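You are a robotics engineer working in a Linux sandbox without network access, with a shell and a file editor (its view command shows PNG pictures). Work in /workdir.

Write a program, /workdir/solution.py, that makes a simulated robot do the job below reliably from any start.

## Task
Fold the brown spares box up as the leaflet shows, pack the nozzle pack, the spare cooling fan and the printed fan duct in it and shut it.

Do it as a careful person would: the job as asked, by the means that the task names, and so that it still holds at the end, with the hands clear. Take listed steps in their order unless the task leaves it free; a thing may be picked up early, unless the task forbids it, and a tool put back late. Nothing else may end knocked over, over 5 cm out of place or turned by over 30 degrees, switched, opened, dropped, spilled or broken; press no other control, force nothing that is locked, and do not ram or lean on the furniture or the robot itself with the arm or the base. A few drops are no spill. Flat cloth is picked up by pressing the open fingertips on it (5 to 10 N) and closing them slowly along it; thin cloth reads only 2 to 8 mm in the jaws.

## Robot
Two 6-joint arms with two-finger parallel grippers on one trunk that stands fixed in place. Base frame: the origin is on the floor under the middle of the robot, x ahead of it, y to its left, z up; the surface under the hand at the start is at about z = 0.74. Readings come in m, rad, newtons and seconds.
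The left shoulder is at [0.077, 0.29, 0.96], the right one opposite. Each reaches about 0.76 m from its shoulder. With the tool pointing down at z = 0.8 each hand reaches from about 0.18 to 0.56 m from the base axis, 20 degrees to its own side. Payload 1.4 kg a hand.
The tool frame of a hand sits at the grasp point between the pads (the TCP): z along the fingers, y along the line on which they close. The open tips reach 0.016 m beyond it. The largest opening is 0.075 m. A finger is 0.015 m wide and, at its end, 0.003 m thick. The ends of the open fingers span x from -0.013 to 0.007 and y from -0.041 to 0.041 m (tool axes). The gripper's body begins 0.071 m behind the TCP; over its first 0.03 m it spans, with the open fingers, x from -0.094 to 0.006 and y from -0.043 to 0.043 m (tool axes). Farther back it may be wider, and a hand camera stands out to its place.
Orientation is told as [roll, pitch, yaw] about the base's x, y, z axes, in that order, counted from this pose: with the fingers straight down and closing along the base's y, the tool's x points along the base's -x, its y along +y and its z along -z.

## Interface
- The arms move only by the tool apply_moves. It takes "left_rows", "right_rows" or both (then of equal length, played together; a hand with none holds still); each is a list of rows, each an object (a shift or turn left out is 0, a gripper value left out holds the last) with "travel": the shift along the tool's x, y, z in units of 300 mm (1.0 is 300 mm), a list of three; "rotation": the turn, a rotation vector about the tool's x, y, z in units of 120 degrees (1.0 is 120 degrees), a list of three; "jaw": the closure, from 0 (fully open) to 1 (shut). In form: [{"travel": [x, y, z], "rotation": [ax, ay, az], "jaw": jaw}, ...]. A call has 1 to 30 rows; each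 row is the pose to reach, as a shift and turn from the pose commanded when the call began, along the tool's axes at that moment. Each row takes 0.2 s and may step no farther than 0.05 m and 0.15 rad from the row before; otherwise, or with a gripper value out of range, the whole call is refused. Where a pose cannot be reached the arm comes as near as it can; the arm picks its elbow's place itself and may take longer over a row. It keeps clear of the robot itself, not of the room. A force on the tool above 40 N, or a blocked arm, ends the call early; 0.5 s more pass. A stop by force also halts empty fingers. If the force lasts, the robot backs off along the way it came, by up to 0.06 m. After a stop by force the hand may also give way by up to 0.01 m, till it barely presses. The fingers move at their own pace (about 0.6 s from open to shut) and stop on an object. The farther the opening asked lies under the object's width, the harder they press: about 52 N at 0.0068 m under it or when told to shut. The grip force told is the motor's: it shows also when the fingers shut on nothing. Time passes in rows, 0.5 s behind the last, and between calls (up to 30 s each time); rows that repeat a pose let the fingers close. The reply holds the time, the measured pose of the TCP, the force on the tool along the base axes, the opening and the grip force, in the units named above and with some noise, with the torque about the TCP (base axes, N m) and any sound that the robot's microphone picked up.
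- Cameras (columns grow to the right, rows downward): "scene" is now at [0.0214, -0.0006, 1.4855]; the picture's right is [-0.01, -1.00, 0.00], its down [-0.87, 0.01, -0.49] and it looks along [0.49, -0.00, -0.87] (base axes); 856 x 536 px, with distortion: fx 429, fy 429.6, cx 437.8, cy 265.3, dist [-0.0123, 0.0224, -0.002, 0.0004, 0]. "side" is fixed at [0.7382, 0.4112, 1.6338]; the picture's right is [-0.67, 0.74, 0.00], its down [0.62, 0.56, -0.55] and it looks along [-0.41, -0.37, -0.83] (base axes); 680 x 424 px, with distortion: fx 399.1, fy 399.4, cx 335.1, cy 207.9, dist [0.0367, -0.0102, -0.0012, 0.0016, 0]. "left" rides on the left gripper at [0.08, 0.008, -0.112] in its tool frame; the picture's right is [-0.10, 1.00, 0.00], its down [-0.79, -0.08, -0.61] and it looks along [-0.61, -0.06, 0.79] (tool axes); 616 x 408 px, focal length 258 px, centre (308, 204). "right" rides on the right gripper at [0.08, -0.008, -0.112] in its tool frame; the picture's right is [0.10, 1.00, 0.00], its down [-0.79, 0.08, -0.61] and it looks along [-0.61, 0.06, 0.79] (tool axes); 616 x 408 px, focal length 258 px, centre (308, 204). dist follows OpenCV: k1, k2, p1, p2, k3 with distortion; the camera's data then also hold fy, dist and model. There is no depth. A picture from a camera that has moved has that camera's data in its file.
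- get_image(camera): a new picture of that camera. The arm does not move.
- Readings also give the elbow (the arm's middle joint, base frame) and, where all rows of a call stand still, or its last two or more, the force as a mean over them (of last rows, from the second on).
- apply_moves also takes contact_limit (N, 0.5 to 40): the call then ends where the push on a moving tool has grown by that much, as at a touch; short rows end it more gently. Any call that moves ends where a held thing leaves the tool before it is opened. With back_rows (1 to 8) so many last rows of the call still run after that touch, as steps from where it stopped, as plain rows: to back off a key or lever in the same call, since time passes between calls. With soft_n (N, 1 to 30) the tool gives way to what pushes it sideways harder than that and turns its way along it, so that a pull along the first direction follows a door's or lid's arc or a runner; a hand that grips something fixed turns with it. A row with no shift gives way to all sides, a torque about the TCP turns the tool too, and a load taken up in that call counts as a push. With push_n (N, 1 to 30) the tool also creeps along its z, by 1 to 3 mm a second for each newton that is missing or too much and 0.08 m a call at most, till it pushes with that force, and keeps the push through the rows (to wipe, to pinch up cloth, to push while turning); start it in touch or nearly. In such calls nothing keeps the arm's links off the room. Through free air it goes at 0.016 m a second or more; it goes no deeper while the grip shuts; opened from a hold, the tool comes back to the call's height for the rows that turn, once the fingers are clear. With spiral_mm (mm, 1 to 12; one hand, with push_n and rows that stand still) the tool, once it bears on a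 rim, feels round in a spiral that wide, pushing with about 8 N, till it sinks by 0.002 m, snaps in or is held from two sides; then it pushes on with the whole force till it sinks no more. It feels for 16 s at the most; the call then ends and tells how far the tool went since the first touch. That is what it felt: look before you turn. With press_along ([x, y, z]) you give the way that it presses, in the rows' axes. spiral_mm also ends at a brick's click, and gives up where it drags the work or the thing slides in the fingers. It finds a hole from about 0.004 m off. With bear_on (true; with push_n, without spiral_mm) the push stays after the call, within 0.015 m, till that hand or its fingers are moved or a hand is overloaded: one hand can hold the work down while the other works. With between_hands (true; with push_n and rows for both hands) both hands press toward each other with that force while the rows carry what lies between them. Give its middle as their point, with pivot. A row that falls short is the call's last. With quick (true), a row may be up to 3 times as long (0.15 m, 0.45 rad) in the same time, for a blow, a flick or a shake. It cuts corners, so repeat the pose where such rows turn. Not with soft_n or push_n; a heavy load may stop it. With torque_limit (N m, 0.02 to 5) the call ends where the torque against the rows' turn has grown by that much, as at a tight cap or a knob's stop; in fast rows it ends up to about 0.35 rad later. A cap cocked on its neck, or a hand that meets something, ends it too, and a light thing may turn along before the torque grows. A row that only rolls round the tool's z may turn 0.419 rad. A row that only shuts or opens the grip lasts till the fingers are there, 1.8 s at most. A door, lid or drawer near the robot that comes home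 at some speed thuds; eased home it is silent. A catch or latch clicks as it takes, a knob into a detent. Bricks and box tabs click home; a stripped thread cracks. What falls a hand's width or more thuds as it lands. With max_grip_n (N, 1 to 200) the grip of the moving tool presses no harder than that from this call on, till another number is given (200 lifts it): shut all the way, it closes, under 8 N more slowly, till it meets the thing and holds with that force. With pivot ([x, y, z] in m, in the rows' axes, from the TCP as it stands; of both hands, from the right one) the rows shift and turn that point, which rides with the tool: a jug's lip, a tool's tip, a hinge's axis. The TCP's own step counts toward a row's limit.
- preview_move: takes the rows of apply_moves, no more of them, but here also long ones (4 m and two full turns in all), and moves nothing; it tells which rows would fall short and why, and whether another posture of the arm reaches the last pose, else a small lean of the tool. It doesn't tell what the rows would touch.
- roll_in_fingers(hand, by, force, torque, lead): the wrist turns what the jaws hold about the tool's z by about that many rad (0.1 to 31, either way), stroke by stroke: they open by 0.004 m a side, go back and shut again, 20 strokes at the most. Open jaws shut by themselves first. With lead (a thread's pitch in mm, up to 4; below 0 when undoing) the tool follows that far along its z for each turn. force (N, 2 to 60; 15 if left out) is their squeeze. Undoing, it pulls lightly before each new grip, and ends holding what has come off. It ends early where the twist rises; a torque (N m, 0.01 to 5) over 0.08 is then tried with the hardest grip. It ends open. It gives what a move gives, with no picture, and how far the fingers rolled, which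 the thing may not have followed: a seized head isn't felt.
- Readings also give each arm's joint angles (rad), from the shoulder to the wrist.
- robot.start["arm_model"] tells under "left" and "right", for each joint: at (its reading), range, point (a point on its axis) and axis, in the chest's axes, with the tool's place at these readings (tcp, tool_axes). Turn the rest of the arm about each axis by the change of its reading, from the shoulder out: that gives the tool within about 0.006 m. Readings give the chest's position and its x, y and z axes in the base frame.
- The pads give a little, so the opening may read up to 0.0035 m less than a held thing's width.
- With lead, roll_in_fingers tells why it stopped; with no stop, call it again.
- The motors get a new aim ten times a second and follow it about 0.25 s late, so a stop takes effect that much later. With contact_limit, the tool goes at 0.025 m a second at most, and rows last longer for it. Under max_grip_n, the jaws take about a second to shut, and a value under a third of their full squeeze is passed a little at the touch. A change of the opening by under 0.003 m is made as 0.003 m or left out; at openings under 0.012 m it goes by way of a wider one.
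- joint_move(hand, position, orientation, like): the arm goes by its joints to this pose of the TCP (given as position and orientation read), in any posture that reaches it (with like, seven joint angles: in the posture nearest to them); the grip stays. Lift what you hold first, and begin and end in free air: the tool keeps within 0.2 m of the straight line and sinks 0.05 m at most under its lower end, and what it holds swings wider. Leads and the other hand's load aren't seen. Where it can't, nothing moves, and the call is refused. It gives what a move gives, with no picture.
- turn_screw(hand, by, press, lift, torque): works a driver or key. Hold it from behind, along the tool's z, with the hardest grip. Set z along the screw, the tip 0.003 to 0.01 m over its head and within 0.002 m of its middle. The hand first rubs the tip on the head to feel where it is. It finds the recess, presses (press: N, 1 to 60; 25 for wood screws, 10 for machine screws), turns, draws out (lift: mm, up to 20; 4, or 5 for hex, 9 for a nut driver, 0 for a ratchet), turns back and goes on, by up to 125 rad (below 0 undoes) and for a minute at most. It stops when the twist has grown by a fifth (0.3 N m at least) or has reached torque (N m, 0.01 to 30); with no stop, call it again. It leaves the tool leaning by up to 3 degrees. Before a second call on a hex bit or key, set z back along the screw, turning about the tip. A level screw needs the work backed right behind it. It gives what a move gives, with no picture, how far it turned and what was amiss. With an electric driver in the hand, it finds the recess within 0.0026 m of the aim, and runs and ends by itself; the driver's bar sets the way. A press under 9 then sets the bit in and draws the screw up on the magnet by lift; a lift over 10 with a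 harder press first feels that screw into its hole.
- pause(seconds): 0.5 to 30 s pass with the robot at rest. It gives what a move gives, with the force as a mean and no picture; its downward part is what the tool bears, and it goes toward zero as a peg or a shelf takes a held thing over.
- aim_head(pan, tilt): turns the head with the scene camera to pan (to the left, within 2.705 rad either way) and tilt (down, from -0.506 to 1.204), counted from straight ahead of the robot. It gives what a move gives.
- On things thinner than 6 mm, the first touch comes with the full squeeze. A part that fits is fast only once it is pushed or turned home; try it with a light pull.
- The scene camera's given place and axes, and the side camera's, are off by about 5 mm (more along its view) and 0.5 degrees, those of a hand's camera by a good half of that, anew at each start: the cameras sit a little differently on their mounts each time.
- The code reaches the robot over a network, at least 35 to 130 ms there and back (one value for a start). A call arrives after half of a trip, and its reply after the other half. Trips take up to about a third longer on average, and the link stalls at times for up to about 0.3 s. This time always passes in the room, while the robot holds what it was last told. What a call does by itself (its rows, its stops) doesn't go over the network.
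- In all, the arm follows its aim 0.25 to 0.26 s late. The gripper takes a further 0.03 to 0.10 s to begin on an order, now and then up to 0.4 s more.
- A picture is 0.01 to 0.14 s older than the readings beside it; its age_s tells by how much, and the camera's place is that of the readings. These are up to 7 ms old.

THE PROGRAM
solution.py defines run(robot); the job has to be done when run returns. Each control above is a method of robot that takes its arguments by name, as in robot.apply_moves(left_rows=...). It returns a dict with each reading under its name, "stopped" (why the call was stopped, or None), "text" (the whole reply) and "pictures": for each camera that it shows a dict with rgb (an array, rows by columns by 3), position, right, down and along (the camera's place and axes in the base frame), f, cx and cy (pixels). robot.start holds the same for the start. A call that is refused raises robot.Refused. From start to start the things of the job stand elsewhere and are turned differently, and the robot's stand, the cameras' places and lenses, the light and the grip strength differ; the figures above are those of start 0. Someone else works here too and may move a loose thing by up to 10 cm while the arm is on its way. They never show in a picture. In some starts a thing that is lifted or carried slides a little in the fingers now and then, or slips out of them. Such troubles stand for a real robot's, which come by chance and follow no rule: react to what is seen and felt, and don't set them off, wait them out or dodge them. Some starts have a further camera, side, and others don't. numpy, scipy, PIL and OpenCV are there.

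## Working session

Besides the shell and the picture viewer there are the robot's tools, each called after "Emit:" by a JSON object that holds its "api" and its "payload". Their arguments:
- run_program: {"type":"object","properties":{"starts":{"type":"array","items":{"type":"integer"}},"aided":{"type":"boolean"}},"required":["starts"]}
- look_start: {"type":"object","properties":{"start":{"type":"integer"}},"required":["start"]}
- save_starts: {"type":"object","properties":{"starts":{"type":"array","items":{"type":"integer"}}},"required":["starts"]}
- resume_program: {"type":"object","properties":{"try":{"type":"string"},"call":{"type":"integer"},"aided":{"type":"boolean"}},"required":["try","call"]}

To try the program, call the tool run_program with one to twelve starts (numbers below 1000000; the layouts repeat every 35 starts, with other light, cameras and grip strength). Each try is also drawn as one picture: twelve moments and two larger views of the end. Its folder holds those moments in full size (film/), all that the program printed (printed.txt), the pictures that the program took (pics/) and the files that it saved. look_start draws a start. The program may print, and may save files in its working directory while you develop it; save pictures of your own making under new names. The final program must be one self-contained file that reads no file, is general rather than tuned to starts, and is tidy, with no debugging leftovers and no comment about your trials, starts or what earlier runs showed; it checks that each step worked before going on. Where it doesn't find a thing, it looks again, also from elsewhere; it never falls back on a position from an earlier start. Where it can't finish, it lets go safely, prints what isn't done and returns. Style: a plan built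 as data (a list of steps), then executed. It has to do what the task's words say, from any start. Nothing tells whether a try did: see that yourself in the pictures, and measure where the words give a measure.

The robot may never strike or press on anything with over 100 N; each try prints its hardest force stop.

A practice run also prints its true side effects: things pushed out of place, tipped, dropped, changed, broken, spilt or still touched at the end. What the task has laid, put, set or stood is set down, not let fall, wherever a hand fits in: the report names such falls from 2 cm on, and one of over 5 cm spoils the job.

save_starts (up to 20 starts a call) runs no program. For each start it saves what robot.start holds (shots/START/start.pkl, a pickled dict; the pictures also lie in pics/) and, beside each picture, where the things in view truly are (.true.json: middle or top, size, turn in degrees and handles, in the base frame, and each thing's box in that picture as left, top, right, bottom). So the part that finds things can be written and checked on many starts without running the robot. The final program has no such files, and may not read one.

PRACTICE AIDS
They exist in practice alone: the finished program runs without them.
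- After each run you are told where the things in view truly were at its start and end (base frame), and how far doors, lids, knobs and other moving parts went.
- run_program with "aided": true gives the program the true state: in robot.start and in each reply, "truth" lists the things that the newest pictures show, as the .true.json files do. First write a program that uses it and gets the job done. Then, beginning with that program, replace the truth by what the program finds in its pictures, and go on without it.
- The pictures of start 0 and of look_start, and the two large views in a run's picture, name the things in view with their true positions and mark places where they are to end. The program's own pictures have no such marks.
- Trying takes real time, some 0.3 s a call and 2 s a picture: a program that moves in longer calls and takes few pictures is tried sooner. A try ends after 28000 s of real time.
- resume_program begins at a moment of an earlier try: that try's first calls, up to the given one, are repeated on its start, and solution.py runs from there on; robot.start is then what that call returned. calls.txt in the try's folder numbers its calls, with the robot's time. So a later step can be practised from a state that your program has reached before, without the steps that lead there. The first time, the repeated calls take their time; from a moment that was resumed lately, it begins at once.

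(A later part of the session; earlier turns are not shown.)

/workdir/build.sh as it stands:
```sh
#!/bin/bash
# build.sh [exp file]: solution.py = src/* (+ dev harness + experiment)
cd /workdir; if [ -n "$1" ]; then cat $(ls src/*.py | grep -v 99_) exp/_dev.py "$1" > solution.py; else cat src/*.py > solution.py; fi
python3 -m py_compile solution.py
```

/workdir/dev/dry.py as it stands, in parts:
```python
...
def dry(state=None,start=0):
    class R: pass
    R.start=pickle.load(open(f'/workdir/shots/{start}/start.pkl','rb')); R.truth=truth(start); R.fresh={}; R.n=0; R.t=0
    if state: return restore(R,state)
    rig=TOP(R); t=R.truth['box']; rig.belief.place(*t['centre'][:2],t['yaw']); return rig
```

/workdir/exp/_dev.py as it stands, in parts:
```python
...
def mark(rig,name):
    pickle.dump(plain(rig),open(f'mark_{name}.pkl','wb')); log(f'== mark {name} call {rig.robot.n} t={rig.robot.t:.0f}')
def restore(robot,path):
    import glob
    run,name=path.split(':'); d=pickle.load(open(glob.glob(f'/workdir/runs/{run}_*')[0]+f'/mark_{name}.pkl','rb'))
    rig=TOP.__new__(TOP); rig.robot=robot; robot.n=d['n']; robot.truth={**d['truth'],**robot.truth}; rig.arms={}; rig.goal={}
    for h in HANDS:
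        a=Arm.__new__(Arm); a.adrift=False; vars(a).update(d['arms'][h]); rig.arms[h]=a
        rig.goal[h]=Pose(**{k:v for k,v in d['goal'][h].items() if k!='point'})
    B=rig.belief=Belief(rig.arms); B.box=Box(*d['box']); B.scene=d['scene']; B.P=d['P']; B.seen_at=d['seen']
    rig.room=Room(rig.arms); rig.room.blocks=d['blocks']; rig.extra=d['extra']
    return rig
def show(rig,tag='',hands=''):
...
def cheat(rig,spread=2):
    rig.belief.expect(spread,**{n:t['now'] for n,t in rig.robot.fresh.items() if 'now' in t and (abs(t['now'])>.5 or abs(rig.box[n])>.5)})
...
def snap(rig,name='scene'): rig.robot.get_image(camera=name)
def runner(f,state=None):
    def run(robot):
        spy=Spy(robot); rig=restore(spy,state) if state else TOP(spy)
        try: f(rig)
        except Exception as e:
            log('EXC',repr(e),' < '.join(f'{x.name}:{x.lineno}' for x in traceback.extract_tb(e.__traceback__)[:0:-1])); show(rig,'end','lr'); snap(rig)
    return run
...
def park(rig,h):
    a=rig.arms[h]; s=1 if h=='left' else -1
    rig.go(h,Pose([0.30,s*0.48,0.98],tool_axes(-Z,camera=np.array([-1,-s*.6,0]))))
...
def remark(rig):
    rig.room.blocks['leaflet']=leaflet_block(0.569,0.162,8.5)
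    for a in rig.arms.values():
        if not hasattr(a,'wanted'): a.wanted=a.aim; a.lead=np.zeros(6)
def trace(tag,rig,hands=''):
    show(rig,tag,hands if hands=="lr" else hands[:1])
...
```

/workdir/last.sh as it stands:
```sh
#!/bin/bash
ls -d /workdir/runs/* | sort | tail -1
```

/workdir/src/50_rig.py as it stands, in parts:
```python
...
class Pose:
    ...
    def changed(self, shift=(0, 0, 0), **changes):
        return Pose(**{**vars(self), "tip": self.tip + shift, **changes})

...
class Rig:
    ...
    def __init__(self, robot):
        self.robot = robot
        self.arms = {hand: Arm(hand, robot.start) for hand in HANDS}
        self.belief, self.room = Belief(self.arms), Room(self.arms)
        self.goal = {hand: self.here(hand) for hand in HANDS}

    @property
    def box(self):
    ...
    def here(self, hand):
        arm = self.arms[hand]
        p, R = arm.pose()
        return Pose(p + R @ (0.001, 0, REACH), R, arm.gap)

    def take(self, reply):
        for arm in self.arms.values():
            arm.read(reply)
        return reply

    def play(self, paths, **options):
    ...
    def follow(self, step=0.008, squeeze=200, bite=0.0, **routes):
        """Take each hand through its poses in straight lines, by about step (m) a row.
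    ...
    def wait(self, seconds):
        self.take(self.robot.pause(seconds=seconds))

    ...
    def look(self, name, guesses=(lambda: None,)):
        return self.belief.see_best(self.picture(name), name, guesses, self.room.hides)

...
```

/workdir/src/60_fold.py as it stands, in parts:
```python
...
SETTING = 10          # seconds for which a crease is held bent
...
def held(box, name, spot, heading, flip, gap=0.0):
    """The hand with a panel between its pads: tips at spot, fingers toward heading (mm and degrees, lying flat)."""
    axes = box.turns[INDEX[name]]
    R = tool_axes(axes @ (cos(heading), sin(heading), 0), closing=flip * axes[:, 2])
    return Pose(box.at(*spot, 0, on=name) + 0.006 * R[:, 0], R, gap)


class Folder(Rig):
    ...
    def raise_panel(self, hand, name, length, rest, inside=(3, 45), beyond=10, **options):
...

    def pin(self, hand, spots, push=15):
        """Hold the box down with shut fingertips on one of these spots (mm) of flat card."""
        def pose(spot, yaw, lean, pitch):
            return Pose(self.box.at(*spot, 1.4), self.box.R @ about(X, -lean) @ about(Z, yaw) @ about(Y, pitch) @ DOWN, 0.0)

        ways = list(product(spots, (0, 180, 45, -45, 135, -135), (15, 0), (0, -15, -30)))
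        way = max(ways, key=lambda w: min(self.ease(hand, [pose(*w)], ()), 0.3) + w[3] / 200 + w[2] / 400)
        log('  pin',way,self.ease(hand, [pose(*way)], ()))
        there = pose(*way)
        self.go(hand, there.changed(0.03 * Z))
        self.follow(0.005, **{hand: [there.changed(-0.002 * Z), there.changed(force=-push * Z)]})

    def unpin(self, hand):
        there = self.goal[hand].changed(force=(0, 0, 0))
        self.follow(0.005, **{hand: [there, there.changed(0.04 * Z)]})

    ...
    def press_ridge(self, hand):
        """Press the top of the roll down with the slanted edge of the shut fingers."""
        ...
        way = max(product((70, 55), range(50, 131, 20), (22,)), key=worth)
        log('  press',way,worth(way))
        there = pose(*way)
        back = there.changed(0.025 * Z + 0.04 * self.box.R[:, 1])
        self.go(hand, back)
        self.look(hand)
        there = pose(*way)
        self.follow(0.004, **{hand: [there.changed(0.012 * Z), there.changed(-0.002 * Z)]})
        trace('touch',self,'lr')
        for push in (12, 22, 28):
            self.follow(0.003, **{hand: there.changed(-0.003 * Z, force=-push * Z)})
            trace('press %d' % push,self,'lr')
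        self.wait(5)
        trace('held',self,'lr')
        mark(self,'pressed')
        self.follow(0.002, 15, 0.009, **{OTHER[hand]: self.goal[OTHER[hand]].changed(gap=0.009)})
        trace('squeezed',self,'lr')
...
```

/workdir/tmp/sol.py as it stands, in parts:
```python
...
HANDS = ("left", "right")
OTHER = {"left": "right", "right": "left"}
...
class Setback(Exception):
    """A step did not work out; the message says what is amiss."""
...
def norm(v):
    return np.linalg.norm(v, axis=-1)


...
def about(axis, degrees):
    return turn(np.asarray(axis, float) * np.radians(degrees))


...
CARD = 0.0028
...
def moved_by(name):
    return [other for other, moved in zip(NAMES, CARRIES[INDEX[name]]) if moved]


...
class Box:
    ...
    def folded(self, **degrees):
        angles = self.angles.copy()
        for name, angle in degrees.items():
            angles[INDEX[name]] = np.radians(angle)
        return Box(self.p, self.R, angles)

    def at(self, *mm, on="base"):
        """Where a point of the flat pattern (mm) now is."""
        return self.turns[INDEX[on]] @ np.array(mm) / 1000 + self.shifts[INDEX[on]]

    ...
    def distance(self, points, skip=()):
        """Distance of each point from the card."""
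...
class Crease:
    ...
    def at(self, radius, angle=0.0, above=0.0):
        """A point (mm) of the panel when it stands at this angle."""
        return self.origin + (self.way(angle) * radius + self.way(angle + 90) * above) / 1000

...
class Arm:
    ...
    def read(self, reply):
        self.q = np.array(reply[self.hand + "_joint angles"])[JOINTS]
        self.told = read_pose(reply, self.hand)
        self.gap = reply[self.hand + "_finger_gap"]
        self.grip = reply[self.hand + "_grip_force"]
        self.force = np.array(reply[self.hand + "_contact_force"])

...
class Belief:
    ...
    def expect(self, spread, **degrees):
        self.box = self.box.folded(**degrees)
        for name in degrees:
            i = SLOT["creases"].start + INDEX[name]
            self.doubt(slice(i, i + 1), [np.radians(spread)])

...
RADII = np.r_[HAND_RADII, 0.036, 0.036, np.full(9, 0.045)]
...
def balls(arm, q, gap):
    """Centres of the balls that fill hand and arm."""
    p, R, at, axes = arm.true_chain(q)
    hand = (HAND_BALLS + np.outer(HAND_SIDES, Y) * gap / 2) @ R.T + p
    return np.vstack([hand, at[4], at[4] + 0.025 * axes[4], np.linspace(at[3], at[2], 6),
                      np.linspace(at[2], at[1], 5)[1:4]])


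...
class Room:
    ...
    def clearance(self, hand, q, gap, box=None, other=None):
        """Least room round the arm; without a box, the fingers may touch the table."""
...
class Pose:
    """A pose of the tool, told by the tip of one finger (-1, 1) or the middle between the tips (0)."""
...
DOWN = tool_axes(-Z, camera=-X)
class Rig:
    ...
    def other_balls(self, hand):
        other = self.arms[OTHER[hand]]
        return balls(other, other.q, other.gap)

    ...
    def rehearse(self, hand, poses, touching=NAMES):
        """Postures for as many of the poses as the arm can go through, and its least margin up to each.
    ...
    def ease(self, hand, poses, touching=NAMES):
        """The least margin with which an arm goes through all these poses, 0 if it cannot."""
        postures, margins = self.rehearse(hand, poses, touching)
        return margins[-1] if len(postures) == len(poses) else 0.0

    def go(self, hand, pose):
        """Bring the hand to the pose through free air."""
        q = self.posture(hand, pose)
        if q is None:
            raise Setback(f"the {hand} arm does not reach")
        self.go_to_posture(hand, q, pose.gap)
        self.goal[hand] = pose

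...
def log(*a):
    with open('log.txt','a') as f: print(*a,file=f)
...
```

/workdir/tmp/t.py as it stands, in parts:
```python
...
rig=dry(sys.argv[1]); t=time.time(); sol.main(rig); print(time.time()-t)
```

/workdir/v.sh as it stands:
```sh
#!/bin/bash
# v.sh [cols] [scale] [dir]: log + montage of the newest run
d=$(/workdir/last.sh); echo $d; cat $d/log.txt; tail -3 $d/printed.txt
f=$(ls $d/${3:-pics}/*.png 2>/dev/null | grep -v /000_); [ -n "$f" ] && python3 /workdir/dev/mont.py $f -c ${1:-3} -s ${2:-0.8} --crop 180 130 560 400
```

Emit:
{"api": "resume_program", "payload": {"try": "046_start0", "call": 213, "aided": true}}

```text
start 0: the program ran to its end; ended at 688 s after 21 calls; force stops 0; side effects: spares box front is still touched; spares box inner is still touched; picture: runs/049_start0/film.png
truly, at the start (base frame, m): brown spares box middle [0.389, 0.134, 0.741], turned -5.0 degrees; nozzle pack middle [0.34, -0.228, 0.758], turned 111.0 degrees; brown spares box inside top [0.389, 0.136, 0.743], turned -5.0 degrees; spare cooling fan middle [0.499, -0.167, 0.759], turned 111.0 degrees; printed fan duct middle [0.42, -0.198, 0.759], turned 111.0 degrees; spares order board middle [0.424, -0.196, 0.744], turned 111.0 degrees; brown spares box left side middle [0.278, 0.144, 0.741], turned to -0.0 degrees (shut 90.0, open 0.0); brown spares box left front ear middle [0.27, 0.049, 0.741], turned to -0.0 degrees (shut 90.0, open 0.0); brown spares box left back ear middle [0.286, 0.237, 0.741], turned to 0.0 degrees (shut 90.0, open 0.0); brown spares box front wall middle [0.381, 0.041, 0.741], turned to -0.0 degrees (shut 90.0, open 0.0); brown spares box back wall middle [0.397, 0.228, 0.741], turned to -0.0 degrees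 (shut 90.0, open 0.0); brown spares box inner wall middle [0.376, -0.014, 0.741], turned to 0.0 degrees (shut 90.0, open 0.0); brown spares box wall top middle [0.379, 0.013, 0.741], turned to -0.0 degrees (shut 90.0, open 0.0); brown spares box left lid wing middle [0.305, 0.327, 0.741], turned to 0.0 degrees (shut 90.0, open 0.0); brown spares box right side middle [0.5, 0.125, 0.741], turned to -0.0 degrees (shut 90.0, open 0.0); brown spares box lid middle [0.404, 0.316, 0.741], turned to -0.0 degrees (shut 90.0, open 0.0)
truly, at the end (base frame, m): brown spares box middle [0.388, 0.171, 0.742], turned -5.0 degrees; nozzle pack middle [0.34, -0.228, 0.758], turned 111.0 degrees; brown spares box inside top [0.389, 0.173, 0.743], turned -5.0 degrees; spare cooling fan middle [0.499, -0.167, 0.759], turned 111.0 degrees; printed fan duct middle [0.42, -0.198, 0.759], turned 111.0 degrees; brown spares box front wall middle [0.382, 0.102, 0.766], turned to 89.5 degrees (shut 90.0, open 0.0); brown spares box inner wall middle [0.383, 0.108, 0.766], turned to 85.7 degrees (shut 90.0, open 0.0); brown spares box left front ear middle [0.325, 0.111, 0.766], turned to 89.6 degrees (shut 90.0, open 0.0); brown spares box wall top middle [0.382, 0.105, 0.79], turned to 94.9 degrees (shut 90.0, open 0.0); brown spares box right side middle [0.475, 0.163, 0.766], turned to 89.8 degrees (shut 90.0, open 0.0); brown spares box left side middle [0.302, 0.179, 0.766], turned to 89.8 degrees (shut 90.0, open 0.0); brown spares box right back ear middle [0.453, 0.23, 0.766], turned to 90.8 degrees (shut 90.0, open 0.0); brown spares box left back ear middle [0.336, 0.241, 0.766], turned to 91.0 degrees (shut 90.0, open 0.0); brown spares box back wall middle [0.397, 0.264, 0.742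], turned to -0.1 degrees (shut 90.0, open 0.0); box leaflet middle [0.668, 0.182, 0.873], turned -81.0 degrees; brown spares box lid middle [0.406, 0.352, 0.742], turned to 0.1 degrees (shut 90.0, open 0.0)
truly, parts that move: brown spares box left side turns from 90 (shut) to 0 (open) degrees: -0 at the start, -0 to 89.8 on the way, 89.8 at the end; brown spares box left front ear turns from 90 (shut) to 0 (open) degrees: -0 at the start, -0 to 90 on the way, 89.6 at the end; brown spares box left back ear turns from 90 (shut) to 0 (open) degrees: 0 at the start, 0 to 91 on the way, 91 at the end; brown spares box front wall turns from 90 (shut) to 0 (open) degrees: -0 at the start, -0 to 90.5 on the way, 89.5 at the end; brown spares box back wall turns from 90 (shut) to 0 (open) degrees: -0 at the start, -0.2 to -0 on the way, -0.1 at the end; brown spares box inner wall turns from 90 (shut) to 0 (open) degrees: 0 at the start, 0 to 121.9 on the way, 85.7 at the end; brown spares box wall top turns from 90 (shut) to 0 (open) degrees: -0 at the start, -0 to 94.9 on the way, 94.9 at the end; brown spares box left lid wing turns from 90 (shut) to 0 (open) degrees: 0 at the start, 0 to 0 on the way, 0 at the end
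```

```bash
cd /workdir && ./v.sh
```

```text
/workdir/runs/049_start0
    look 215 left 259/286 2.0,0.7,0.7 
218 press 20 front=89.7 top=62.8 inner=111.1 sideL=88.0 sideR=88.0 tot 173.9 gap 13.3/0 F 2,1,22
220 gap 10.3 front=90.1 top=68.5 inner=111.5 sideL=88.3 sideR=88.3 tot 180.0 gap 9.5/3 F 2,1,21
    >> 221 heard: click, click
222 press 25 front=89.6 top=81.5 inner=99.0 sideL=88.8 sideR=88.8 tot 180.5 gap 9.5/3 F -0,1,26
224 press 30 front=89.6 top=81.6 inner=98.9 sideL=88.8 sideR=88.8 tot 180.5 gap 9.5/4 F 1,-0,30
226 press 34 front=89.6 top=85.7 inner=94.8 sideL=89.0 sideR=89.0 tot 180.5 gap 9.5/3 F 2,-0,32
228 gap 14 front=90.2 top=92.2 inner=88.3 sideL=89.5 sideR=89.5 tot 180.5 gap 13.5/0 F 3,0,32
230 gap 9.5 front=90.2 top=92.8 inner=87.7 sideL=89.6 sideR=89.6 tot 180.5 gap 9.7/3 F 2,0,33
232 gap 13 front=90.3 top=94.1 inner=86.5 sideL=89.7 sideR=89.7 tot 180.6 gap 12.7/0 F 2,1,32
    >> 233 stopped in row 4 (right hand): the held thing left the tool; the commanded pose is now the measured one
EXC Slipped('a move ended early: stopped in row 4 (right hand): the held thing left the tool; the commanded pose is now the measured one') play:860 < follow:903 < gap:1419 < main:1424
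233 end l:59,-75,68 e -6,-12,17 dR -5,2,1 F -1,1,2 g0/36 | r:-14,-64,16 e 0,0,0 dR 0,0,0 F -0,0,-0 g9/52 | box 1,2,1 y1 t0 front=90 inner=86 fearL=90 top=95 sideR=90 sideL=90 bearR=91 bearL=91
```

```bash
cd /workdir
python3 - <<'EOF'
import re
s=open('src/60_fold.py').read()
a=s.index("        trace('touch',self,'lr')")
s=s[:a]+'''        holder, self.heard = OTHER[hand], ""

        def press(push):
            self.follow(0.003, **{hand: there.changed(-0.003 * Z, force=-push * Z)})
            self.wait(2)
            trace('press %d' % push,self,'lr')

        def close(gap):
            self.follow(0.002, **{holder: [self.goal[holder].changed(gap=gap)] * 5})

        press(20)
        close(0.0103)
        for push in (25, 29, 33):
            press(push)
            if "click" in self.heard:
                break
        close(0.016)
        press(30)
        self.follow(0.003, **{hand: [there, there.changed(0.012 * Z), back]})
        free = self.here(holder).changed(gap=0.03)
        self.follow(0.004, **{holder: [free] * 3 + [free.changed(0.06 * Z)]})
        trace('off',self,'lr')
        self.belief.expect(1.5, front=90, top=90, inner=90, sideL=90, sideR=90, fearL=90, fearR=90)


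'''
open('src/60_fold.py','w').write(s)
s=open('src/50_rig.py').read()
s=s.replace('''            arm.read(reply)
        return reply''','''            arm.read(reply)
        self.heard += " ".join(line for line in reply["text"].splitlines() if line.startswith("heard"))
        return reply''')
s=s.replace('''        self.goal = {hand: self.here(hand) for hand in HANDS}
''','''        self.goal = {hand: self.here(hand) for hand in HANDS}
        self.heard = ""
''')
open('src/50_rig.py','w').write(s)
s=open('exp/_dev.py').read()
s=s.replace("rig.extra=d['extra']\n","rig.extra=d['extra']; rig.heard=''\n")
open('exp/_dev.py','w').write(s)
EOF
cat > exp/e7.py <<'EOF'
def main(rig):
    remark(rig); cheat(rig)
    rig.press_ridge('left'); park(rig,'right'); rig.look('left'); mark(rig,'roll')
    rig.raise_panel('left','flap',39.8,55); mark(rig,'flap')
    for w in ('wingL','wingR'):
        rig.raise_panel('left',w,40.5,98,places=(10,0,-10)); mark(rig,w)
    snap(rig)
run=runner(main,'046:loose')
EOF
./build.sh exp/e7.py; cat tmp/t.py dev/dry.py; python3 tmp/t.py 046:loose | tail -40
```

```text
sys_path=__import__('sys').path; sys_path.insert(0,'dev')
from dry import *
rig=dry(sys.argv[1]); t=time.time(); sol.main(rig); print(time.time()-t)
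"""dry run: kinematics only. usage: from dry import *; rig=dry('028:R') or dry(start=5)"""
import sys,pickle,json,glob,shutil,os,time
shutil.copy('/workdir/solution.py','/workdir/tmp/sol.py'); sys.path.insert(0,'/workdir/tmp')
import sol
from sol import *
def _play(self,paths,**k):
    for h,p in paths.items():
        a=self.arms[h]; a.rows(self.paced(h,p)); a.q=a.wanted.copy(); a.aim=a.q.copy(); a.gap=max(p[-1][1],0.002); a.told=a.chain(a.q)[:2]
Rig.play=_play; Rig.look=lambda s,n,g=(lambda:None,):(g[0](),None); Rig.wait=lambda s,t:None
sol.cheat=lambda *a:None; sol.log=lambda *a:print(*a); sol.trace=lambda *a:None; sol.snap=lambda *a:None; sol.mark=lambda *a:None; sol.show=lambda *a:None
def truth(s):
    T={}
    for f in glob.glob(f'/workdir/shots/{s}/pics/*.true.json'):
        d=json.load(open(f))
        for t in (d if isinstance(d,list) else d.get('things',d)):
            n=TRUTH.get(t['name'].replace('brown spares box','').strip())
            if n: T[n]=t
    return T
def dry(state=None,start=0):
    class R: pass
    R.start=pickle.load(open(f'/workdir/shots/{start}/start.pkl','rb')); R.truth=truth(start); R.fresh={}; R.n=0; R.t=0
    if state: return restore(R,state)
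    rig=TOP(R); t=R.truth['box']; rig.belief.place(*t['centre'][:2],t['yaw']); return rig
  press (70, 70, 22) 0.6
  pinch flap start 0 inset 3 0 -1 0 45 [50. 44. 41.]
  pinch flap start 23 inset 26 0 -1 0 60 [105.  47.  39.]
  pinch wingL start 0 inset 3 0 1 0 45 [50. 44. 42.]
  pinch wingL start 23 inset 26 0 -1 0 40 [153.  40.  13.]
  pinch wingL start 86 inset 45 0 1 0 60 [176.  30.   5.]
  pinch wingR start 0 inset 3 -10 -1 0 45 [50. 44. 42.]
  pinch wingR start 23 inset 26 0 -1 0 50 [157.  50.  11.]
  pinch wingR start 89 inset 45 0 1 0 60 [175.  30.   7.]
6.272653818130493
```

Emit:
{"api": "resume_program", "payload": {"try": "046_start0", "call": 213, "aided": true}}

```text
start 0: the program ran to its end; ended at 940 s after 89 calls; force stops 0; side effects: none; picture: runs/050_start0/film.png
truly, at the start (base frame, m): brown spares box middle [0.389, 0.134, 0.741], turned -5.0 degrees; nozzle pack middle [0.34, -0.228, 0.758], turned 111.0 degrees; brown spares box inside top [0.389, 0.136, 0.743], turned -5.0 degrees; spare cooling fan middle [0.499, -0.167, 0.759], turned 111.0 degrees; printed fan duct middle [0.42, -0.198, 0.759], turned 111.0 degrees; spares order board middle [0.424, -0.196, 0.744], turned 111.0 degrees; brown spares box left side middle [0.278, 0.144, 0.741], turned to -0.0 degrees (shut 90.0, open 0.0); brown spares box left front ear middle [0.27, 0.049, 0.741], turned to -0.0 degrees (shut 90.0, open 0.0); brown spares box left back ear middle [0.286, 0.237, 0.741], turned to 0.0 degrees (shut 90.0, open 0.0); brown spares box front wall middle [0.381, 0.041, 0.741], turned to -0.0 degrees (shut 90.0, open 0.0); brown spares box back wall middle [0.397, 0.228, 0.741], turned to -0.0 degrees (shut 90.0, open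 0.0); brown spares box inner wall middle [0.376, -0.014, 0.741], turned to 0.0 degrees (shut 90.0, open 0.0); brown spares box wall top middle [0.379, 0.013, 0.741], turned to -0.0 degrees (shut 90.0, open 0.0); brown spares box left lid wing middle [0.305, 0.327, 0.741], turned to 0.0 degrees (shut 90.0, open 0.0); brown spares box right side middle [0.5, 0.125, 0.741], turned to -0.0 degrees (shut 90.0, open 0.0); brown spares box lid middle [0.404, 0.316, 0.741], turned to -0.0 degrees (shut 90.0, open 0.0)
truly, at the end (base frame, m): brown spares box middle [0.386, 0.173, 0.742], turned -7.0 degrees; nozzle pack middle [0.34, -0.228, 0.758], turned 111.0 degrees; brown spares box inside top [0.386, 0.174, 0.743], turned -7.0 degrees; spare cooling fan middle [0.499, -0.167, 0.759], turned 111.0 degrees; printed fan duct middle [0.42, -0.198, 0.759], turned 111.0 degrees; brown spares box right lid wing middle [0.484, 0.348, 0.759], turned to 103.4 degrees (shut 90.0, open 0.0); brown spares box lid middle [0.407, 0.354, 0.741], turned to 0.0 degrees (shut 90.0, open 0.0); brown spares box lid flap middle [0.415, 0.426, 0.759], turned to 62.5 degrees (shut 90.0, open 0.0); brown spares box right back ear middle [0.452, 0.231, 0.766], turned to 90.7 degrees (shut 90.0, open 0.0); brown spares box back wall middle [0.396, 0.266, 0.742], turned to -0.1 degrees (shut 90.0, open 0.0); brown spares box left lid wing middle [0.326, 0.366, 0.76], turned to 92.9 degrees (shut 90.0, open 0.0); brown spares box left back ear middle [0.334, 0.244, 0.766], turned to 90.8 degrees (shut 90.0, open 0.0); brown spares box right side middle [0.472, 0.163, 0.766], turned to 89.2 degrees (shut 90.0, open 0.0); brown spares box left side middle [0.299, 0.183, 0.766], turned to 89.2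 degrees (shut 90.0, open 0.0); box leaflet middle [0.668, 0.182, 0.873], turned -81.0 degrees; brown spares box wall top middle [0.378, 0.107, 0.791], turned to 88.1 degrees (shut 90.0, open 0.0)
truly, parts that move: brown spares box left side turns from 90 (shut) to 0 (open) degrees: -0 at the start, -0 to 89.2 on the way, 89.2 at the end; brown spares box left front ear turns from 90 (shut) to 0 (open) degrees: -0 at the start, -0 to 90 on the way, 89.6 at the end; brown spares box left back ear turns from 90 (shut) to 0 (open) degrees: 0 at the start, 0 to 91 on the way, 90.8 at the end; brown spares box front wall turns from 90 (shut) to 0 (open) degrees: -0 at the start, -0 to 90.5 on the way, 89.4 at the end; brown spares box back wall turns from 90 (shut) to 0 (open) degrees: -0 at the start, -0.1 to -0 on the way, -0.1 at the end; brown spares box inner wall turns from 90 (shut) to 0 (open) degrees: 0 at the start, 0 to 121.9 on the way, 91.1 at the end; brown spares box wall top turns from 90 (shut) to 0 (open) degrees: -0 at the start, -0 to 89.6 on the way, 88.1 at the end; brown spares box left lid wing turns from 90 (shut) to 0 (open) degrees: 0 at the start, 0 to 155.7 on the way, 92.9 at the end
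```

```bash
cd /workdir && ./v.sh 3 0.6 ov
```

```text
/workdir/runs/050_start0
  press (55, 50, 22) 0.6
    look 215 left 259/286 1.8,-1.7,0.6 
218 press 20 l:52,-66,55 e -3,-3,4 dR -0,1,0 F 2,0,22 g0/36 | r:-17,-61,17 e -3,6,3 dR 1,-0,1 F -0,-1,1 g15/0 | box 1,0,1 y0 t0 inner=113 front=90 fearL=90 top=59 sideR=88 sideL=88 bearR=91 bearL=91
    >> 220 heard: click, click
221 press 25 l:52,-64,53 e -3,-1,2 dR -0,1,0 F -1,1,26 g0/35 | r:-16,-62,16 e -2,5,2 dR 1,-0,1 F 0,-1,0 g10/0 | box 2,1,1 y-1 t0 inner=99 top=82
224 press 30 l:50,-64,52 e -5,-1,1 dR -0,1,0 F -1,1,29 g0/36 | r:-16,-64,15 e -3,3,1 dR 1,-0,1 F 0,-0,-0 g16/0 | box 2,1,1 y-1 t0 inner=91 top=90
226 off l:57,-27,79 e 0,-2,-0 dR -0,-0,0 F -0,-0,-1 g0/36 | r:-18,-64,74 e -2,0,-1 dR -0,-0,1 F 1,-0,-1 g30/0 | box 2,1,1 y-1 t0 
    look 229 left 262/325 -0.0,0.6,0.3 
== mark roll call 229 t=696
  pinch flap start 0 inset 3 0 -1 0 45 [50. 44. 41.]
    look 231 left 143/156 0.2,-3.4,0.4 
233 bite l:-2,245,1 e -2,2,-0 dR 0,-0,0 F 0,1,21 g42/10 | box 1,2,1 y-1 t0 
234 bent l:-1,251,6 e -1,7,4 dR 1,-0,0 F 1,2,24 g37/4 | box 1,1,1 y-1 t0 flap=47
236 off l:-2,248,57 e -2,5,0 dR 1,0,0 F -0,-0,-3 g51/0 | box 1,1,1 y-1 t0 flap=23
    look 237 left 104/113 0.3,-2.5,-0.5 
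  pinch flap start 23 inset 26 0 -1 0 60 [105.  47.  39.]
    look 239 left 136/159 1.0,0.5,0.6 
241 bite l:-2,220,1 e -2,-0,0 dR 0,0,0 F -0,-0,23 g62/13 | box 0,0,1 y-1 t0 flap=25
242 bent l:-2,226,6 e -2,6,4 dR 1,1,0 F -1,1,23 g33/0 | box 0,0,1 y-1 t0 flap=110
244 off l:-1,222,57 e -1,2,0 dR 1,0,-0 F 0,-0,-1 g59/0 | box 0,0,1 y-1 t0 flap=62
    look 245 left 155/176 -0.7,-0.1,0.5 
== mark flap call 245 t=749
  pinch wingL start 0 inset 3 0 1 0 45 [50. 44. 42.]
    look 247 left 209/260 -0.7,0.2,-0.5 
249 bite l:-83,182,1 e -4,0,-1 dR 0,0,0 F -1,0,21 g40/14 | box -1,1,1 y0 t0 
    >> 250 stopped in row 11 (left hand): the held thing left the tool; the commanded pose is now the measured one
251 off l:-70,180,51 e 9,-2,-16 dR -1,-4,0 F 1,0,-1 g75/0 | box 1,-0,1 y0 t0 wingL=14
    look 252 left 196/239 -1.7,-0.2,1.0 
  pinch wingL start 14 inset 24 0 1 0 45 [84. 45. 48.]
    look 255 left 193/238 0.7,1.9,0.2 
257 bite l:-61,183,1 e -3,1,-0 dR 0,0,0 F -2,0,21 g62/7 | box -1,-1,1 y0 t0 
258 bent l:-71,183,7 e -12,1,5 dR -0,3,0 F -6,0,22 g43/3 | box -1,-1,1 y0 t0 wingL=79
260 off l:-58,183,58 e 0,1,1 dR 0,0,0 F -0,1,-1 g64/0 | box -1,-1,1 y0 t0 wingL=44
    look 261 left 234/277 1.3,-0.3,0.2 
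  pinch wingL start 45 inset 34 0 1 0 60 [159.  30.  16.]
    look 263 left 211/263 -0.4,0.5,0.1 
265 bite l:-52,184,1 e -4,2,-0 dR 0,0,0 F -2,-2,24 g57/2 | box -1,0,1 y0 t0 wingL=50
266 bent l:-56,182,4 e -8,0,3 dR -0,2,0 F -2,1,24 g13/11 | box -1,0,1 y0 t0 wingL=156
268 off l:-48,184,58 e 0,2,1 dR 0,-0,1 F 3,-0,-2 g49/0 | box -1,0,1 y0 t0 wingL=93
    look 269 left 232/259 1.9,-1.4,0.0 
== mark wingL call 269 t=822
  pinch wingR start 0 inset 3 -10 -1 0 45 [50. 44. 42.]
    look 271 left 170/232 -1.5,0.0,-0.6 
273 bite l:83,174,-0 e 4,2,-2 dR 0,-1,0 F -3,0,19 g41/12 | box 1,-0,1 y-1 t0 
274 bent l:87,173,5 e 8,1,3 dR -0,-1,-0 F 7,1,18 g37/3 | box -0,-0,1 y0 t0 wingR=46
276 off l:78,172,56 e -1,-0,-1 dR 0,-0,-0 F 2,0,-2 g54/0 | box -2,-2,1 y0 t0 wingR=22
    look 277 left 187/243 4.5,1.3,0.3 
  pinch wingR start 22 inset 25 0 -1 0 50 [158.  50.  10.]
    look 279 left 186/226 -1.6,1.5,0.5 
281 bite l:57,183,1 e 0,1,-0 dR 0,-0,-0 F 3,-0,22 g64/7 | box 1,-0,1 y-0 t0 
282 bent l:62,181,3 e 6,-1,1 dR -0,-0,-0 F 4,2,17 g6/17 | box -1,-1,1 y1 t0 wingR=152
284 off l:57,181,57 e 1,-1,-0 dR -0,-0,-0 F -1,0,-1 g40/0 | box -3,-2,1 y1 t0 wingR=91
    look 285 left 224/253 7.1,0.6,0.5 
  pinch wingR start 91 inset 45 0 1 0 60 [175.  30.   7.]
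    look 287 left 120/143 -0.4,1.1,0.2 
289 bite l:38,182,2 e 1,-0,1 dR 0,0,-0 F 1,1,22 g54/0 | box 1,-0,1 y-0 t0 wingR=99
290 bent l:41,185,3 e 4,3,1 dR 1,-0,1 F 3,-2,21 g1/0 | box 1,1,1 y-0 t0 wingR=95
292 off l:38,181,58 e 1,-1,1 dR -0,-0,-0 F 2,1,-3 g59/0 | box 4,3,1 y-3 t0 wingR=75
    look 293 left 154/179 -11.8,0.7,-0.0 
  pinch wingR start 75 inset 45 0 1 0 60 [175.  30.   7.]
    look 295 left 129/150 0.6,-0.5,0.5 
297 bite l:39,181,1 e 2,-1,-0 dR 0,1,0 F 2,0,20 g59/0 | box 0,1,1 y-1 t0 wingR=85
298 bent l:44,182,4 e 7,0,2 dR 1,-1,-0 F 3,-1,19 g4/14 | box 0,2,1 y-1 t0 wingR=172
300 off l:38,180,56 e 1,-2,-0 dR -1,-0,-0 F -1,-1,-1 g60/0 | box 0,2,1 y-1 t0 wingR=103
    look 301 left 151/184 0.3,1.9,-0.6 
== mark wingR call 301 t=939
```

```bash
cd /workdir; ls runs/050_start0/film | tail -3
```

```text
09_939s.png
10_940s.png
11_940s.png
```

View /workdir/runs/050_start0/pics/302_scene.png

```text
The path /workdir/runs/050_start0/pics/302_scene.png does not exist. Please provide a valid path.
```

View /workdir/runs/050_start0/film/11_940s.png

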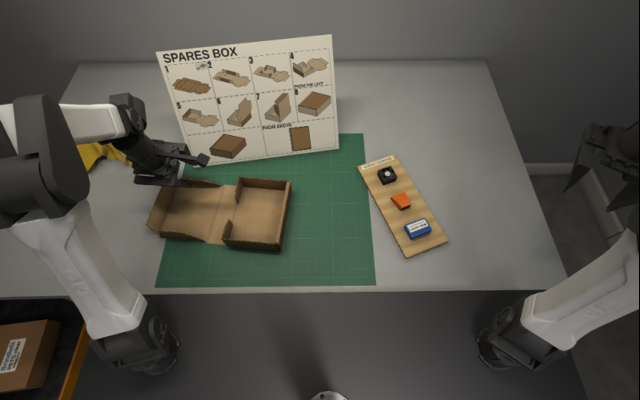

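```bash
cd /workdir && python3 - <<'EOF'
s=open('src/60_fold.py').read()
a=s.index("    def pin(self"); b=s.index("    def unpin")
s=s[:a]+'''    def pin(self, hand, spots, push=12, leans=(15, 0), others=(), boxes=()):
        """Hold the box down with shut fingertips on one of these spots (mm), leaning toward the lid by one of leans.

        The hand stays clear of the other arm in the postures others, and of the box as it will be in boxes.
        """
        others = [balls(self.arms[OTHER[hand]], q, 0.04) for q in others] + [self.other_balls(hand)]

        def pose(spot, yaw, lean, pitch):
            return Pose(self.box.at(*spot), self.box.R @ about(X, -lean) @ about(Z, yaw) @ about(Y, pitch) @ DOWN, 0.0)

        def worth(way):
            there = pose(*way)
            postures, margins = self.rehearse(hand, [there], ())
            if not postures:
                return -1
            points = balls(self.arms[hand], postures[0], 0.0)
            aloof = norm(points - there.tip) > 0.02
            room = min([self.room.clearance(hand, postures[0], 0.0, other=other) for other in others]
                       + [(box.distance(points) - RADII)[aloof].min() + 0.01 for box in boxes])
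            return min(margins[0], 0.3) + 15 * min(room, 0.02) + way[3] / 300 - abs(way[2] - leans[0]) / 300

        way = max(product(spots, (0, 180, 45, -45, 135, -135), leans, (0, -15, -30)), key=worth)
        log('  pin',way,worth(way))
        if worth(way) < 0:
            raise Setback(f"the {hand} hand finds no place to hold the box down")
        self.go(hand, pose(*way).changed(0.04 * Z))
        self.look(hand)
        there = pose(*way)
        self.follow(0.005, **{hand: [there.changed(0.015 * Z), there.changed(-0.002 * Z), there.changed(force=-push * Z)]})
        trace('pinned',self,hand)

'''+s[b:]
s=s.rstrip('\n')+'''

    def raise_back(self, hand):
        """Lift the lid by its flap till the back wall stands, and bend the lid's crease."""
        flap = self.box["flap"]

        def stages(steepest):
            ways = [(b, 0) for b in np.linspace(max(self.box["back"], 0), 90, 7)] + [(90, 17), (90, 34)]
            turns = np.linspace(ways[0][0] + flap, steepest, len(ways))
            return [self.box.folded(back=b, lid=l, flap=min(flap, t - b - l)) for (b, l), t in zip(ways, turns)]

        def worth(way):
            steepest, *grip = way
            poses = [held(box, "flap", *grip, CARD) for box in stages(steepest)]
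            return min(self.ease(hand, poses, moved_by("back")), 0.25) + steepest / 1000 - abs(grip[1] + 90) / 500

        steepest, *grip = way = max(product((130, 115, 100), [(0, 272), (-30, 272)], (-90, -75, -60, -105), (1, -1)), key=worth)
        log('  back',way,worth(way))
        postures = self.rehearse(hand, [held(box, "flap", *grip, CARD) for box in stages(steepest)], moved_by("back"))[0]
        self.pin(OTHER[hand], [(0, 0, 1.4), (30, 0, 1.4), (-30, 0, 1.4)], 12, (-20, -30), postures[-3:], stages(steepest)[-2:])

        def pose(box, gap=0.0, back=0.0):
            there = held(box, "flap", *grip, gap)
            return there.changed(-back * there.R[:, 2])

        self.go(hand, pose(self.box, 0.024, 0.035))
        self.look(hand)
        way = stages(steepest)
        self.follow(0.005, **{hand: [pose(way[0], 0.024, 0.03), pose(way[0], 0.024)]})
        self.follow(0.004, **{hand: [pose(way[0])] * 3})
        for box in way[1:]:
            self.follow(**{hand: pose(box)})
            trace('lift',self,'lr')
        self.wait(SETTING)
        rest = self.box.folded(back=52, lid=16, flap=40)
        self.follow(**{hand: [pose(way[-3]), pose(rest)]})
        trace('rest',self,'lr')
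        self.follow(**{hand: [pose(rest, 0.045)] * 3 + [pose(rest, 0.045, 0.04)]})
        self.unpin(OTHER[hand])
        trace('off',self,'lr')
        self.belief.expect(8, back=50, lid=14, flap=50)
        self.look(hand)


'''
open('src/60_fold.py','w').write(s)
EOF
cat > exp/e7.py <<'EOF'
def main(rig):
    remark(rig); cheat(rig)
    rig.raise_back('left'); park(rig,'left'); rig.look('scene'); mark(rig,'back')
run=runner(main,'050:wingR')
EOF
./build.sh exp/e7.py; python3 tmp/t.py 050:wingR | tail -40
```

```text
  back (130, (-30, 272), -75, -1) 0.35
  pin ((-30, 0, 1.4), 0, -20, -30) -0.3427301750157964Traceback (most recent call last):
  File "/workdir/tmp/t.py", line 3, in <module>
    rig=dry(sys.argv[1]); t=time.time(); sol.main(rig); print(time.time()-t)
                                         ~~~~~~~~^^^^^
  File "/workdir/tmp/sol.py", line 1483, in main
    rig.raise_back('left'); park(rig,'left'); rig.look('scene'); mark(rig,'back')
    ~~~~~~~~~~~~~~^^^^^^^^
  File "/workdir/tmp/sol.py", line 1344, in raise_back
    self.pin(OTHER[hand], [(0, 0, 1.4), (30, 0, 1.4), (-30, 0, 1.4)], 12, (-20, -30), postures[-3:], stages(steepest)[-2:])
    ~~~~~~~~^^^^^^^^^^^^^^^^^^^^^^^^^^^^^^^^^^^^^^^^^^^^^^^^^^^^^^^^^^^^^^^^^^^^^^^^^^^^^^^^^^^^^^^^^^^^^^^^^^^^^^^^^^^^^^^
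  File "/workdir/tmp/sol.py", line 1226, in pin
    raise Setback(f"the {hand} hand finds no place to hold the box down")
sol.Setback: the right hand finds no place to hold the box down
```

```bash
cd /workdir && cat > tmp/s2.py <<'EOF'
import sys; sys.path.insert(0,'dev')
from dry import *
rig=dry('050:wingR'); remark(rig); self=rig; hand='left'
for A,l in ((130,34),(115,34),(100,34),(115,25),(100,25)):
  for spot,hd in (((-30,272),-75),((0,272),-90),((30,272),-90),((30,272),-105),((-30,272),-60)):
    box=rig.box.folded(back=90,lid=l,flap=A-90-l)
    qs=[rig.rehearse('left',[held(box,'flap',spot,hd,f,CARD)],moved_by('back')) for f in (1,-1)]
    qs=[q for q in qs if q[0]]
    if not qs: continue
    q=qs[0][0][0]; other=balls(rig.arms['left'],q,.04); best=[]
    for sp,yaw,lean,pitch in product([(0,0,1.4),(-30,-15,1.4),(30,-15,1.4),(0,-15,1.4)],(0,45,-45),(-20,-30,-40),(0,-30)):
        P=Pose(rig.box.at(*sp), rig.box.R @ about(X, -lean) @ about(Z, yaw) @ about(Y, pitch) @ DOWN, 0.0)
        p,m=rig.rehearse('right',[P],())
        if p: best.append((round(rig.room.clearance('right',p[0],0,other=other),3),round(m[0],2),sp,yaw,lean,pitch))
    print(A,l,spot,hd,round(qs[0][1][0],2),max(best))
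EOF
python3 tmp/s2.py
```

```text
130 34 (-30, 272) -75 0.25 (np.float64(-0.034), np.float64(0.15), (-30, -15, 1.4), 0, -20, -30)
130 34 (-30, 272) -60 0.57 (np.float64(-0.051), np.float64(0.08), (0, 0, 1.4), 0, -30, -30)
115 34 (-30, 272) -75 0.45 (np.float64(-0.02), np.float64(0.07), (0, 0, 1.4), 45, -40, 0)
115 34 (0, 272) -90 0.11 (np.float64(-0.008), np.float64(0.15), (-30, -15, 1.4), 0, -20, -30)
115 34 (-30, 272) -60 0.75 (np.float64(-0.013), np.float64(0.17), (0, 0, 1.4), 0, -30, 0)
100 34 (-30, 272) -75 0.59 (np.float64(0.008), np.float64(0.07), (0, 0, 1.4), 45, -40, 0)
100 34 (0, 272) -90 0.26 (np.float64(0.008), np.float64(0.15), (-30, -15, 1.4), 0, -20, -30)
100 34 (30, 272) -90 0.2 (np.float64(0.022), np.float64(0.15), (-30, -15, 1.4), 0, -20, -30)
100 34 (-30, 272) -60 0.89 (np.float64(0.013), np.float64(0.07), (0, 0, 1.4), 45, -40, 0)
115 25 (-30, 272) -75 0.44 (np.float64(-0.0), np.float64(0.07), (0, 0, 1.4), 45, -40, 0)
115 25 (0, 272) -90 0.11 (np.float64(0.01), np.float64(0.15), (-30, -15, 1.4), 0, -20, -30)
115 25 (-30, 272) -60 0.75 (np.float64(0.004), np.float64(0.07), (0, 0, 1.4), 45, -40, 0)
100 25 (-30, 272) -75 0.57 (np.float64(0.028), np.float64(0.07), (0, 0, 1.4), 45, -40, 0)
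100 25 (0, 272) -90 0.24 (np.float64(0.015), np.float64(0.17), (0, 0, 1.4), 0, -30, 0)
100 25 (30, 272) -90 0.18 (np.float64(0.033), np.float64(0.15), (-30, -15, 1.4), 0, -20, -30)
100 25 (-30, 272) -60 0.87 (np.float64(0.033), np.float64(0.07), (0, 0, 1.4), 45, -40, 0)
```

```bash
cd /workdir && python3 - <<'EOF'
s=open('src/60_fold.py').read()
s=s.replace("[(90, 17), (90, 34)]","[(90, 14), (90, 28)]").replace("product((130, 115, 100), [(0, 272), (-30, 272)]","product((100,), [(0, 272), (-30, 272)]")
s=s.replace("[(0, 0, 1.4), (30, 0, 1.4), (-30, 0, 1.4)], 12, (-20, -30)","[(0, -5, 1.4), (30, -10, 1.4), (-30, -10, 1.4)], 12, (-20, -30)")
s=s.replace("back=52, lid=16, flap=40","back=52, lid=10, flap=38")
open('src/60_fold.py','w').write(s)
EOF
./build.sh exp/e7.py; python3 tmp/t.py 050:wingR | tail -40
```

```text
  back (100, (-30, 272), -90, -1) 0.35
  pin ((0, -5, 1.4), 0, -30, 0) 0.2410477788204286
0.9017863273620605
```

Emit:
{"api": "resume_program", "payload": {"try": "050_start0", "call": 301, "aided": true}}

```text
start 0: the program ran to its end; ended at 999 s after 22 calls; force stops 0; side effects: none; picture: runs/051_start0/film.png
truly, at the start (base frame, m): brown spares box middle [0.389, 0.134, 0.741], turned -5.0 degrees; nozzle pack middle [0.34, -0.228, 0.758], turned 111.0 degrees; brown spares box inside top [0.389, 0.136, 0.743], turned -5.0 degrees; spare cooling fan middle [0.499, -0.167, 0.759], turned 111.0 degrees; printed fan duct middle [0.42, -0.198, 0.759], turned 111.0 degrees; spares order board middle [0.424, -0.196, 0.744], turned 111.0 degrees; brown spares box left side middle [0.278, 0.144, 0.741], turned to -0.0 degrees (shut 90.0, open 0.0); brown spares box left front ear middle [0.27, 0.049, 0.741], turned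 to -0.0 degrees (shut 90.0, open 0.0); brown spares box left back ear middle [0.286, 0.237, 0.741], turned to 0.0 degrees (shut 90.0, open 0.0); brown spares box front wall middle [0.381, 0.041, 0.741], turned to -0.0 degrees (shut 90.0, open 0.0); brown spares box back wall middle [0.397, 0.228, 0.741], turned to -0.0 degrees (shut 90.0, open 0.0); brown spares box inner wall middle [0.376, -0.014, 0.741], turned to 0.0 degrees (shut 90.0, open 0.0); brown spares box wall top middle [0.379, 0.013, 0.741], turned to -0.0 degrees (shut 90.0, open 0.0); brown spares box left lid wing middle [0.305, 0.327, 0.741], turned to 0.0 degrees (shut 90.0, open 0.0); brown spares box right side middle [0.5, 0.125, 0.741], turned to -0.0 degrees (shut 90.0, open 0.0); brown spares box lid middle [0.404, 0.316, 0.741], turned to -0.0 degrees (shut 90.0, open 0.0)
truly, at the end (base frame, m): brown spares box middle [0.387, 0.174, 0.741], turned -7.0 degrees; nozzle pack middle [0.34, -0.228, 0.758], turned 111.0 degrees; brown spares box inside top [0.387, 0.176, 0.743], turned -7.0 degrees; spare cooling fan middle [0.499, -0.167, 0.759], turned 111.0 degrees; printed fan duct middle [0.42, -0.198, 0.759], turned 111.0 degrees; brown spares box wall top middle [0.378, 0.109, 0.791], turned to 88.0 degrees (shut 90.0, open 0.0); brown spares box inner wall middle [0.379, 0.113, 0.767], turned to 91.2 degrees (shut 90.0, open 0.0); brown spares box front wall middle [0.378, 0.105, 0.766], turned to 89.4 degrees (shut 90.0, open 0.0); brown spares box left front ear middle [0.321, 0.116, 0.766], turned to 89.6 degrees (shut 90.0, open 0.0); brown spares box left side middle [0.301, 0.185, 0.766], turned to 89.2 degrees (shut 90.0, open 0.0); brown spares box right side middle [0.473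, 0.163, 0.766], turned to 89.2 degrees (shut 90.0, open 0.0); brown spares box left back ear middle [0.336, 0.247, 0.766], turned to 90.8 degrees (shut 90.0, open 0.0); brown spares box right back ear middle [0.454, 0.232, 0.766], turned to 90.7 degrees (shut 90.0, open 0.0); brown spares box back wall middle [0.398, 0.26, 0.759], turned to 46.1 degrees (shut 90.0, open 0.0); brown spares box lid middle [0.404, 0.312, 0.83], turned to 10.0 degrees (shut 90.0, open 0.0); brown spares box left lid wing middle [0.322, 0.309, 0.843], turned to 92.9 degrees (shut 90.0, open 0.0)
truly, parts that move: brown spares box left side turns from 90 (shut) to 0 (open) degrees: -0 at the start, -0 to 89.2 on the way, 89.2 at the end; brown spares box left front ear turns from 90 (shut) to 0 (open) degrees: -0 at the start, -0 to 90 on the way, 89.6 at the end; brown spares box left back ear turns from 90 (shut) to 0 (open) degrees: 0 at the start, 0 to 91 on the way, 90.8 at the end; brown spares box front wall turns from 90 (shut) to 0 (open) degrees: -0 at the start, -0 to 90.5 on the way, 89.4 at the end; brown spares box back wall turns from 90 (shut) to 0 (open) degrees: -0 at the start, -0.1 to 90.5 on the way, 46.1 at the end; brown spares box inner wall turns from 90 (shut) to 0 (open) degrees: 0 at the start, 0 to 121.9 on the way, 91.2 at the end; brown spares box wall top turns from 90 (shut) to 0 (open) degrees: -0 at the start, -0 to 89.6 on the way, 88 at the end; brown spares box left lid wing turns from 90 (shut) to 0 (open) degrees: 0 at the start, 0 to 155.7 on the way, 92.9 at the end
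```

```bash
cd /workdir && ./v.sh 3 0.6 ov
```

```text
/workdir/runs/051_start0
  back (100, (-30, 272), -90, -1) 0.35
  pin ((0, -5, 1.4), 0, -30, 0) 0.23749251629544033
    look 303 right 384/534 -2.8,-3.2,-0.6 
304 pinned r:-3,-4,3 e -3,1,2 dR 0,-0,1 F 2,3,13 g0/36 | box 2,2,-0 y-1 t0 inner=91 front=89 top=88 wingR=103 sideL=89 sideR=89 bearL=91 bearR=91 flap=62
    look 306 left 334/519 1.7,-0.9,1.4 
309 lift l:-38,249,67 e -2,-1,-3 dR -1,0,0 F -0,0,-2 g2/52 | r:-4,-4,3 e -4,1,1 dR 0,0,1 F 2,1,14 g0/36 | box 2,2,-0 y-0 t0 flap=50 fearR=90 wingL=93 lid=7
310 lift l:-37,229,109 e -1,-1,-4 dR -0,0,-0 F 2,1,-2 g2/52 | r:-4,-4,3 e -4,1,1 dR 0,-0,1 F 2,1,12 g0/37 | box 2,2,-0 y-0 t0 flap=39 lid=10
311 lift l:-36,200,146 e -0,0,-5 dR 0,0,-0 F 3,3,-2 g2/52 | r:-3,-4,3 e -4,2,2 dR 0,-0,1 F 1,1,13 g0/36 | box 2,2,-0 y-0 t0 flap=30 back=37
312 lift l:-36,165,174 e -0,3,-5 dR 0,0,-0 F 1,1,-2 g2/52 | r:-3,-3,3 e -3,2,2 dR 0,-0,1 F 2,1,13 g0/36 | box 2,2,-0 y-0 t0 flap=20 back=52
313 lift l:-35,122,193 e 1,5,-4 dR 1,0,-1 F -2,1,-4 g2/52 | r:-2,-3,3 e -3,3,2 dR 0,-0,1 F 1,2,13 g0/36 | box 3,3,1 y-0 t0 flap=11 back=68
314 lift l:-36,75,199 e 0,7,-3 dR 2,0,-1 F -10,2,-6 g2/52 | r:-5,-2,3 e -5,3,1 dR 0,-0,1 F 1,1,16 g0/36 | box 3,3,1 y-0 t0 flap=2 back=83 lid=8
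315 lift l:-36,46,198 e -0,10,-1 dR 2,0,-1 F -4,3,-3 g2/52 | r:-5,-2,3 e -5,3,1 dR 0,-0,1 F 1,1,12 g0/36 | box 3,3,1 y-1 t0 flap=-3 back=90 lid=10
316 lift l:-36,16,189 e 0,11,2 dR 3,-0,-1 F -2,3,1 g2/52 | r:-2,-3,3 e -3,2,1 dR 0,-0,1 F 1,2,13 g0/37 | box 3,3,-0 y-0 t0 flap=-11 lid=23
318 rest l:-35,152,178 e 1,-3,1 dR -0,-0,-0 F -0,-0,0 g2/53 | r:-5,-2,3 e -5,4,1 dR 0,-0,1 F 1,1,12 g0/36 | box 3,3,-0 y-0 t0 flap=35 back=53
320 off l:-37,148,216 e -1,-0,-0 dR 0,0,0 F 2,-0,-1 g45/0 | r:-3,-4,43 e -3,1,1 dR 0,0,0 F 1,2,-1 g0/36 | box 3,3,-0 y-0 t0 flap=19 back=46
    look 321 left 267/474 -2.2,-1.5,-0.2 fearL=86/90 flap=81/19
    look 323 scene 319/469  fearL=86/90
== mark back call 323 t=999
```

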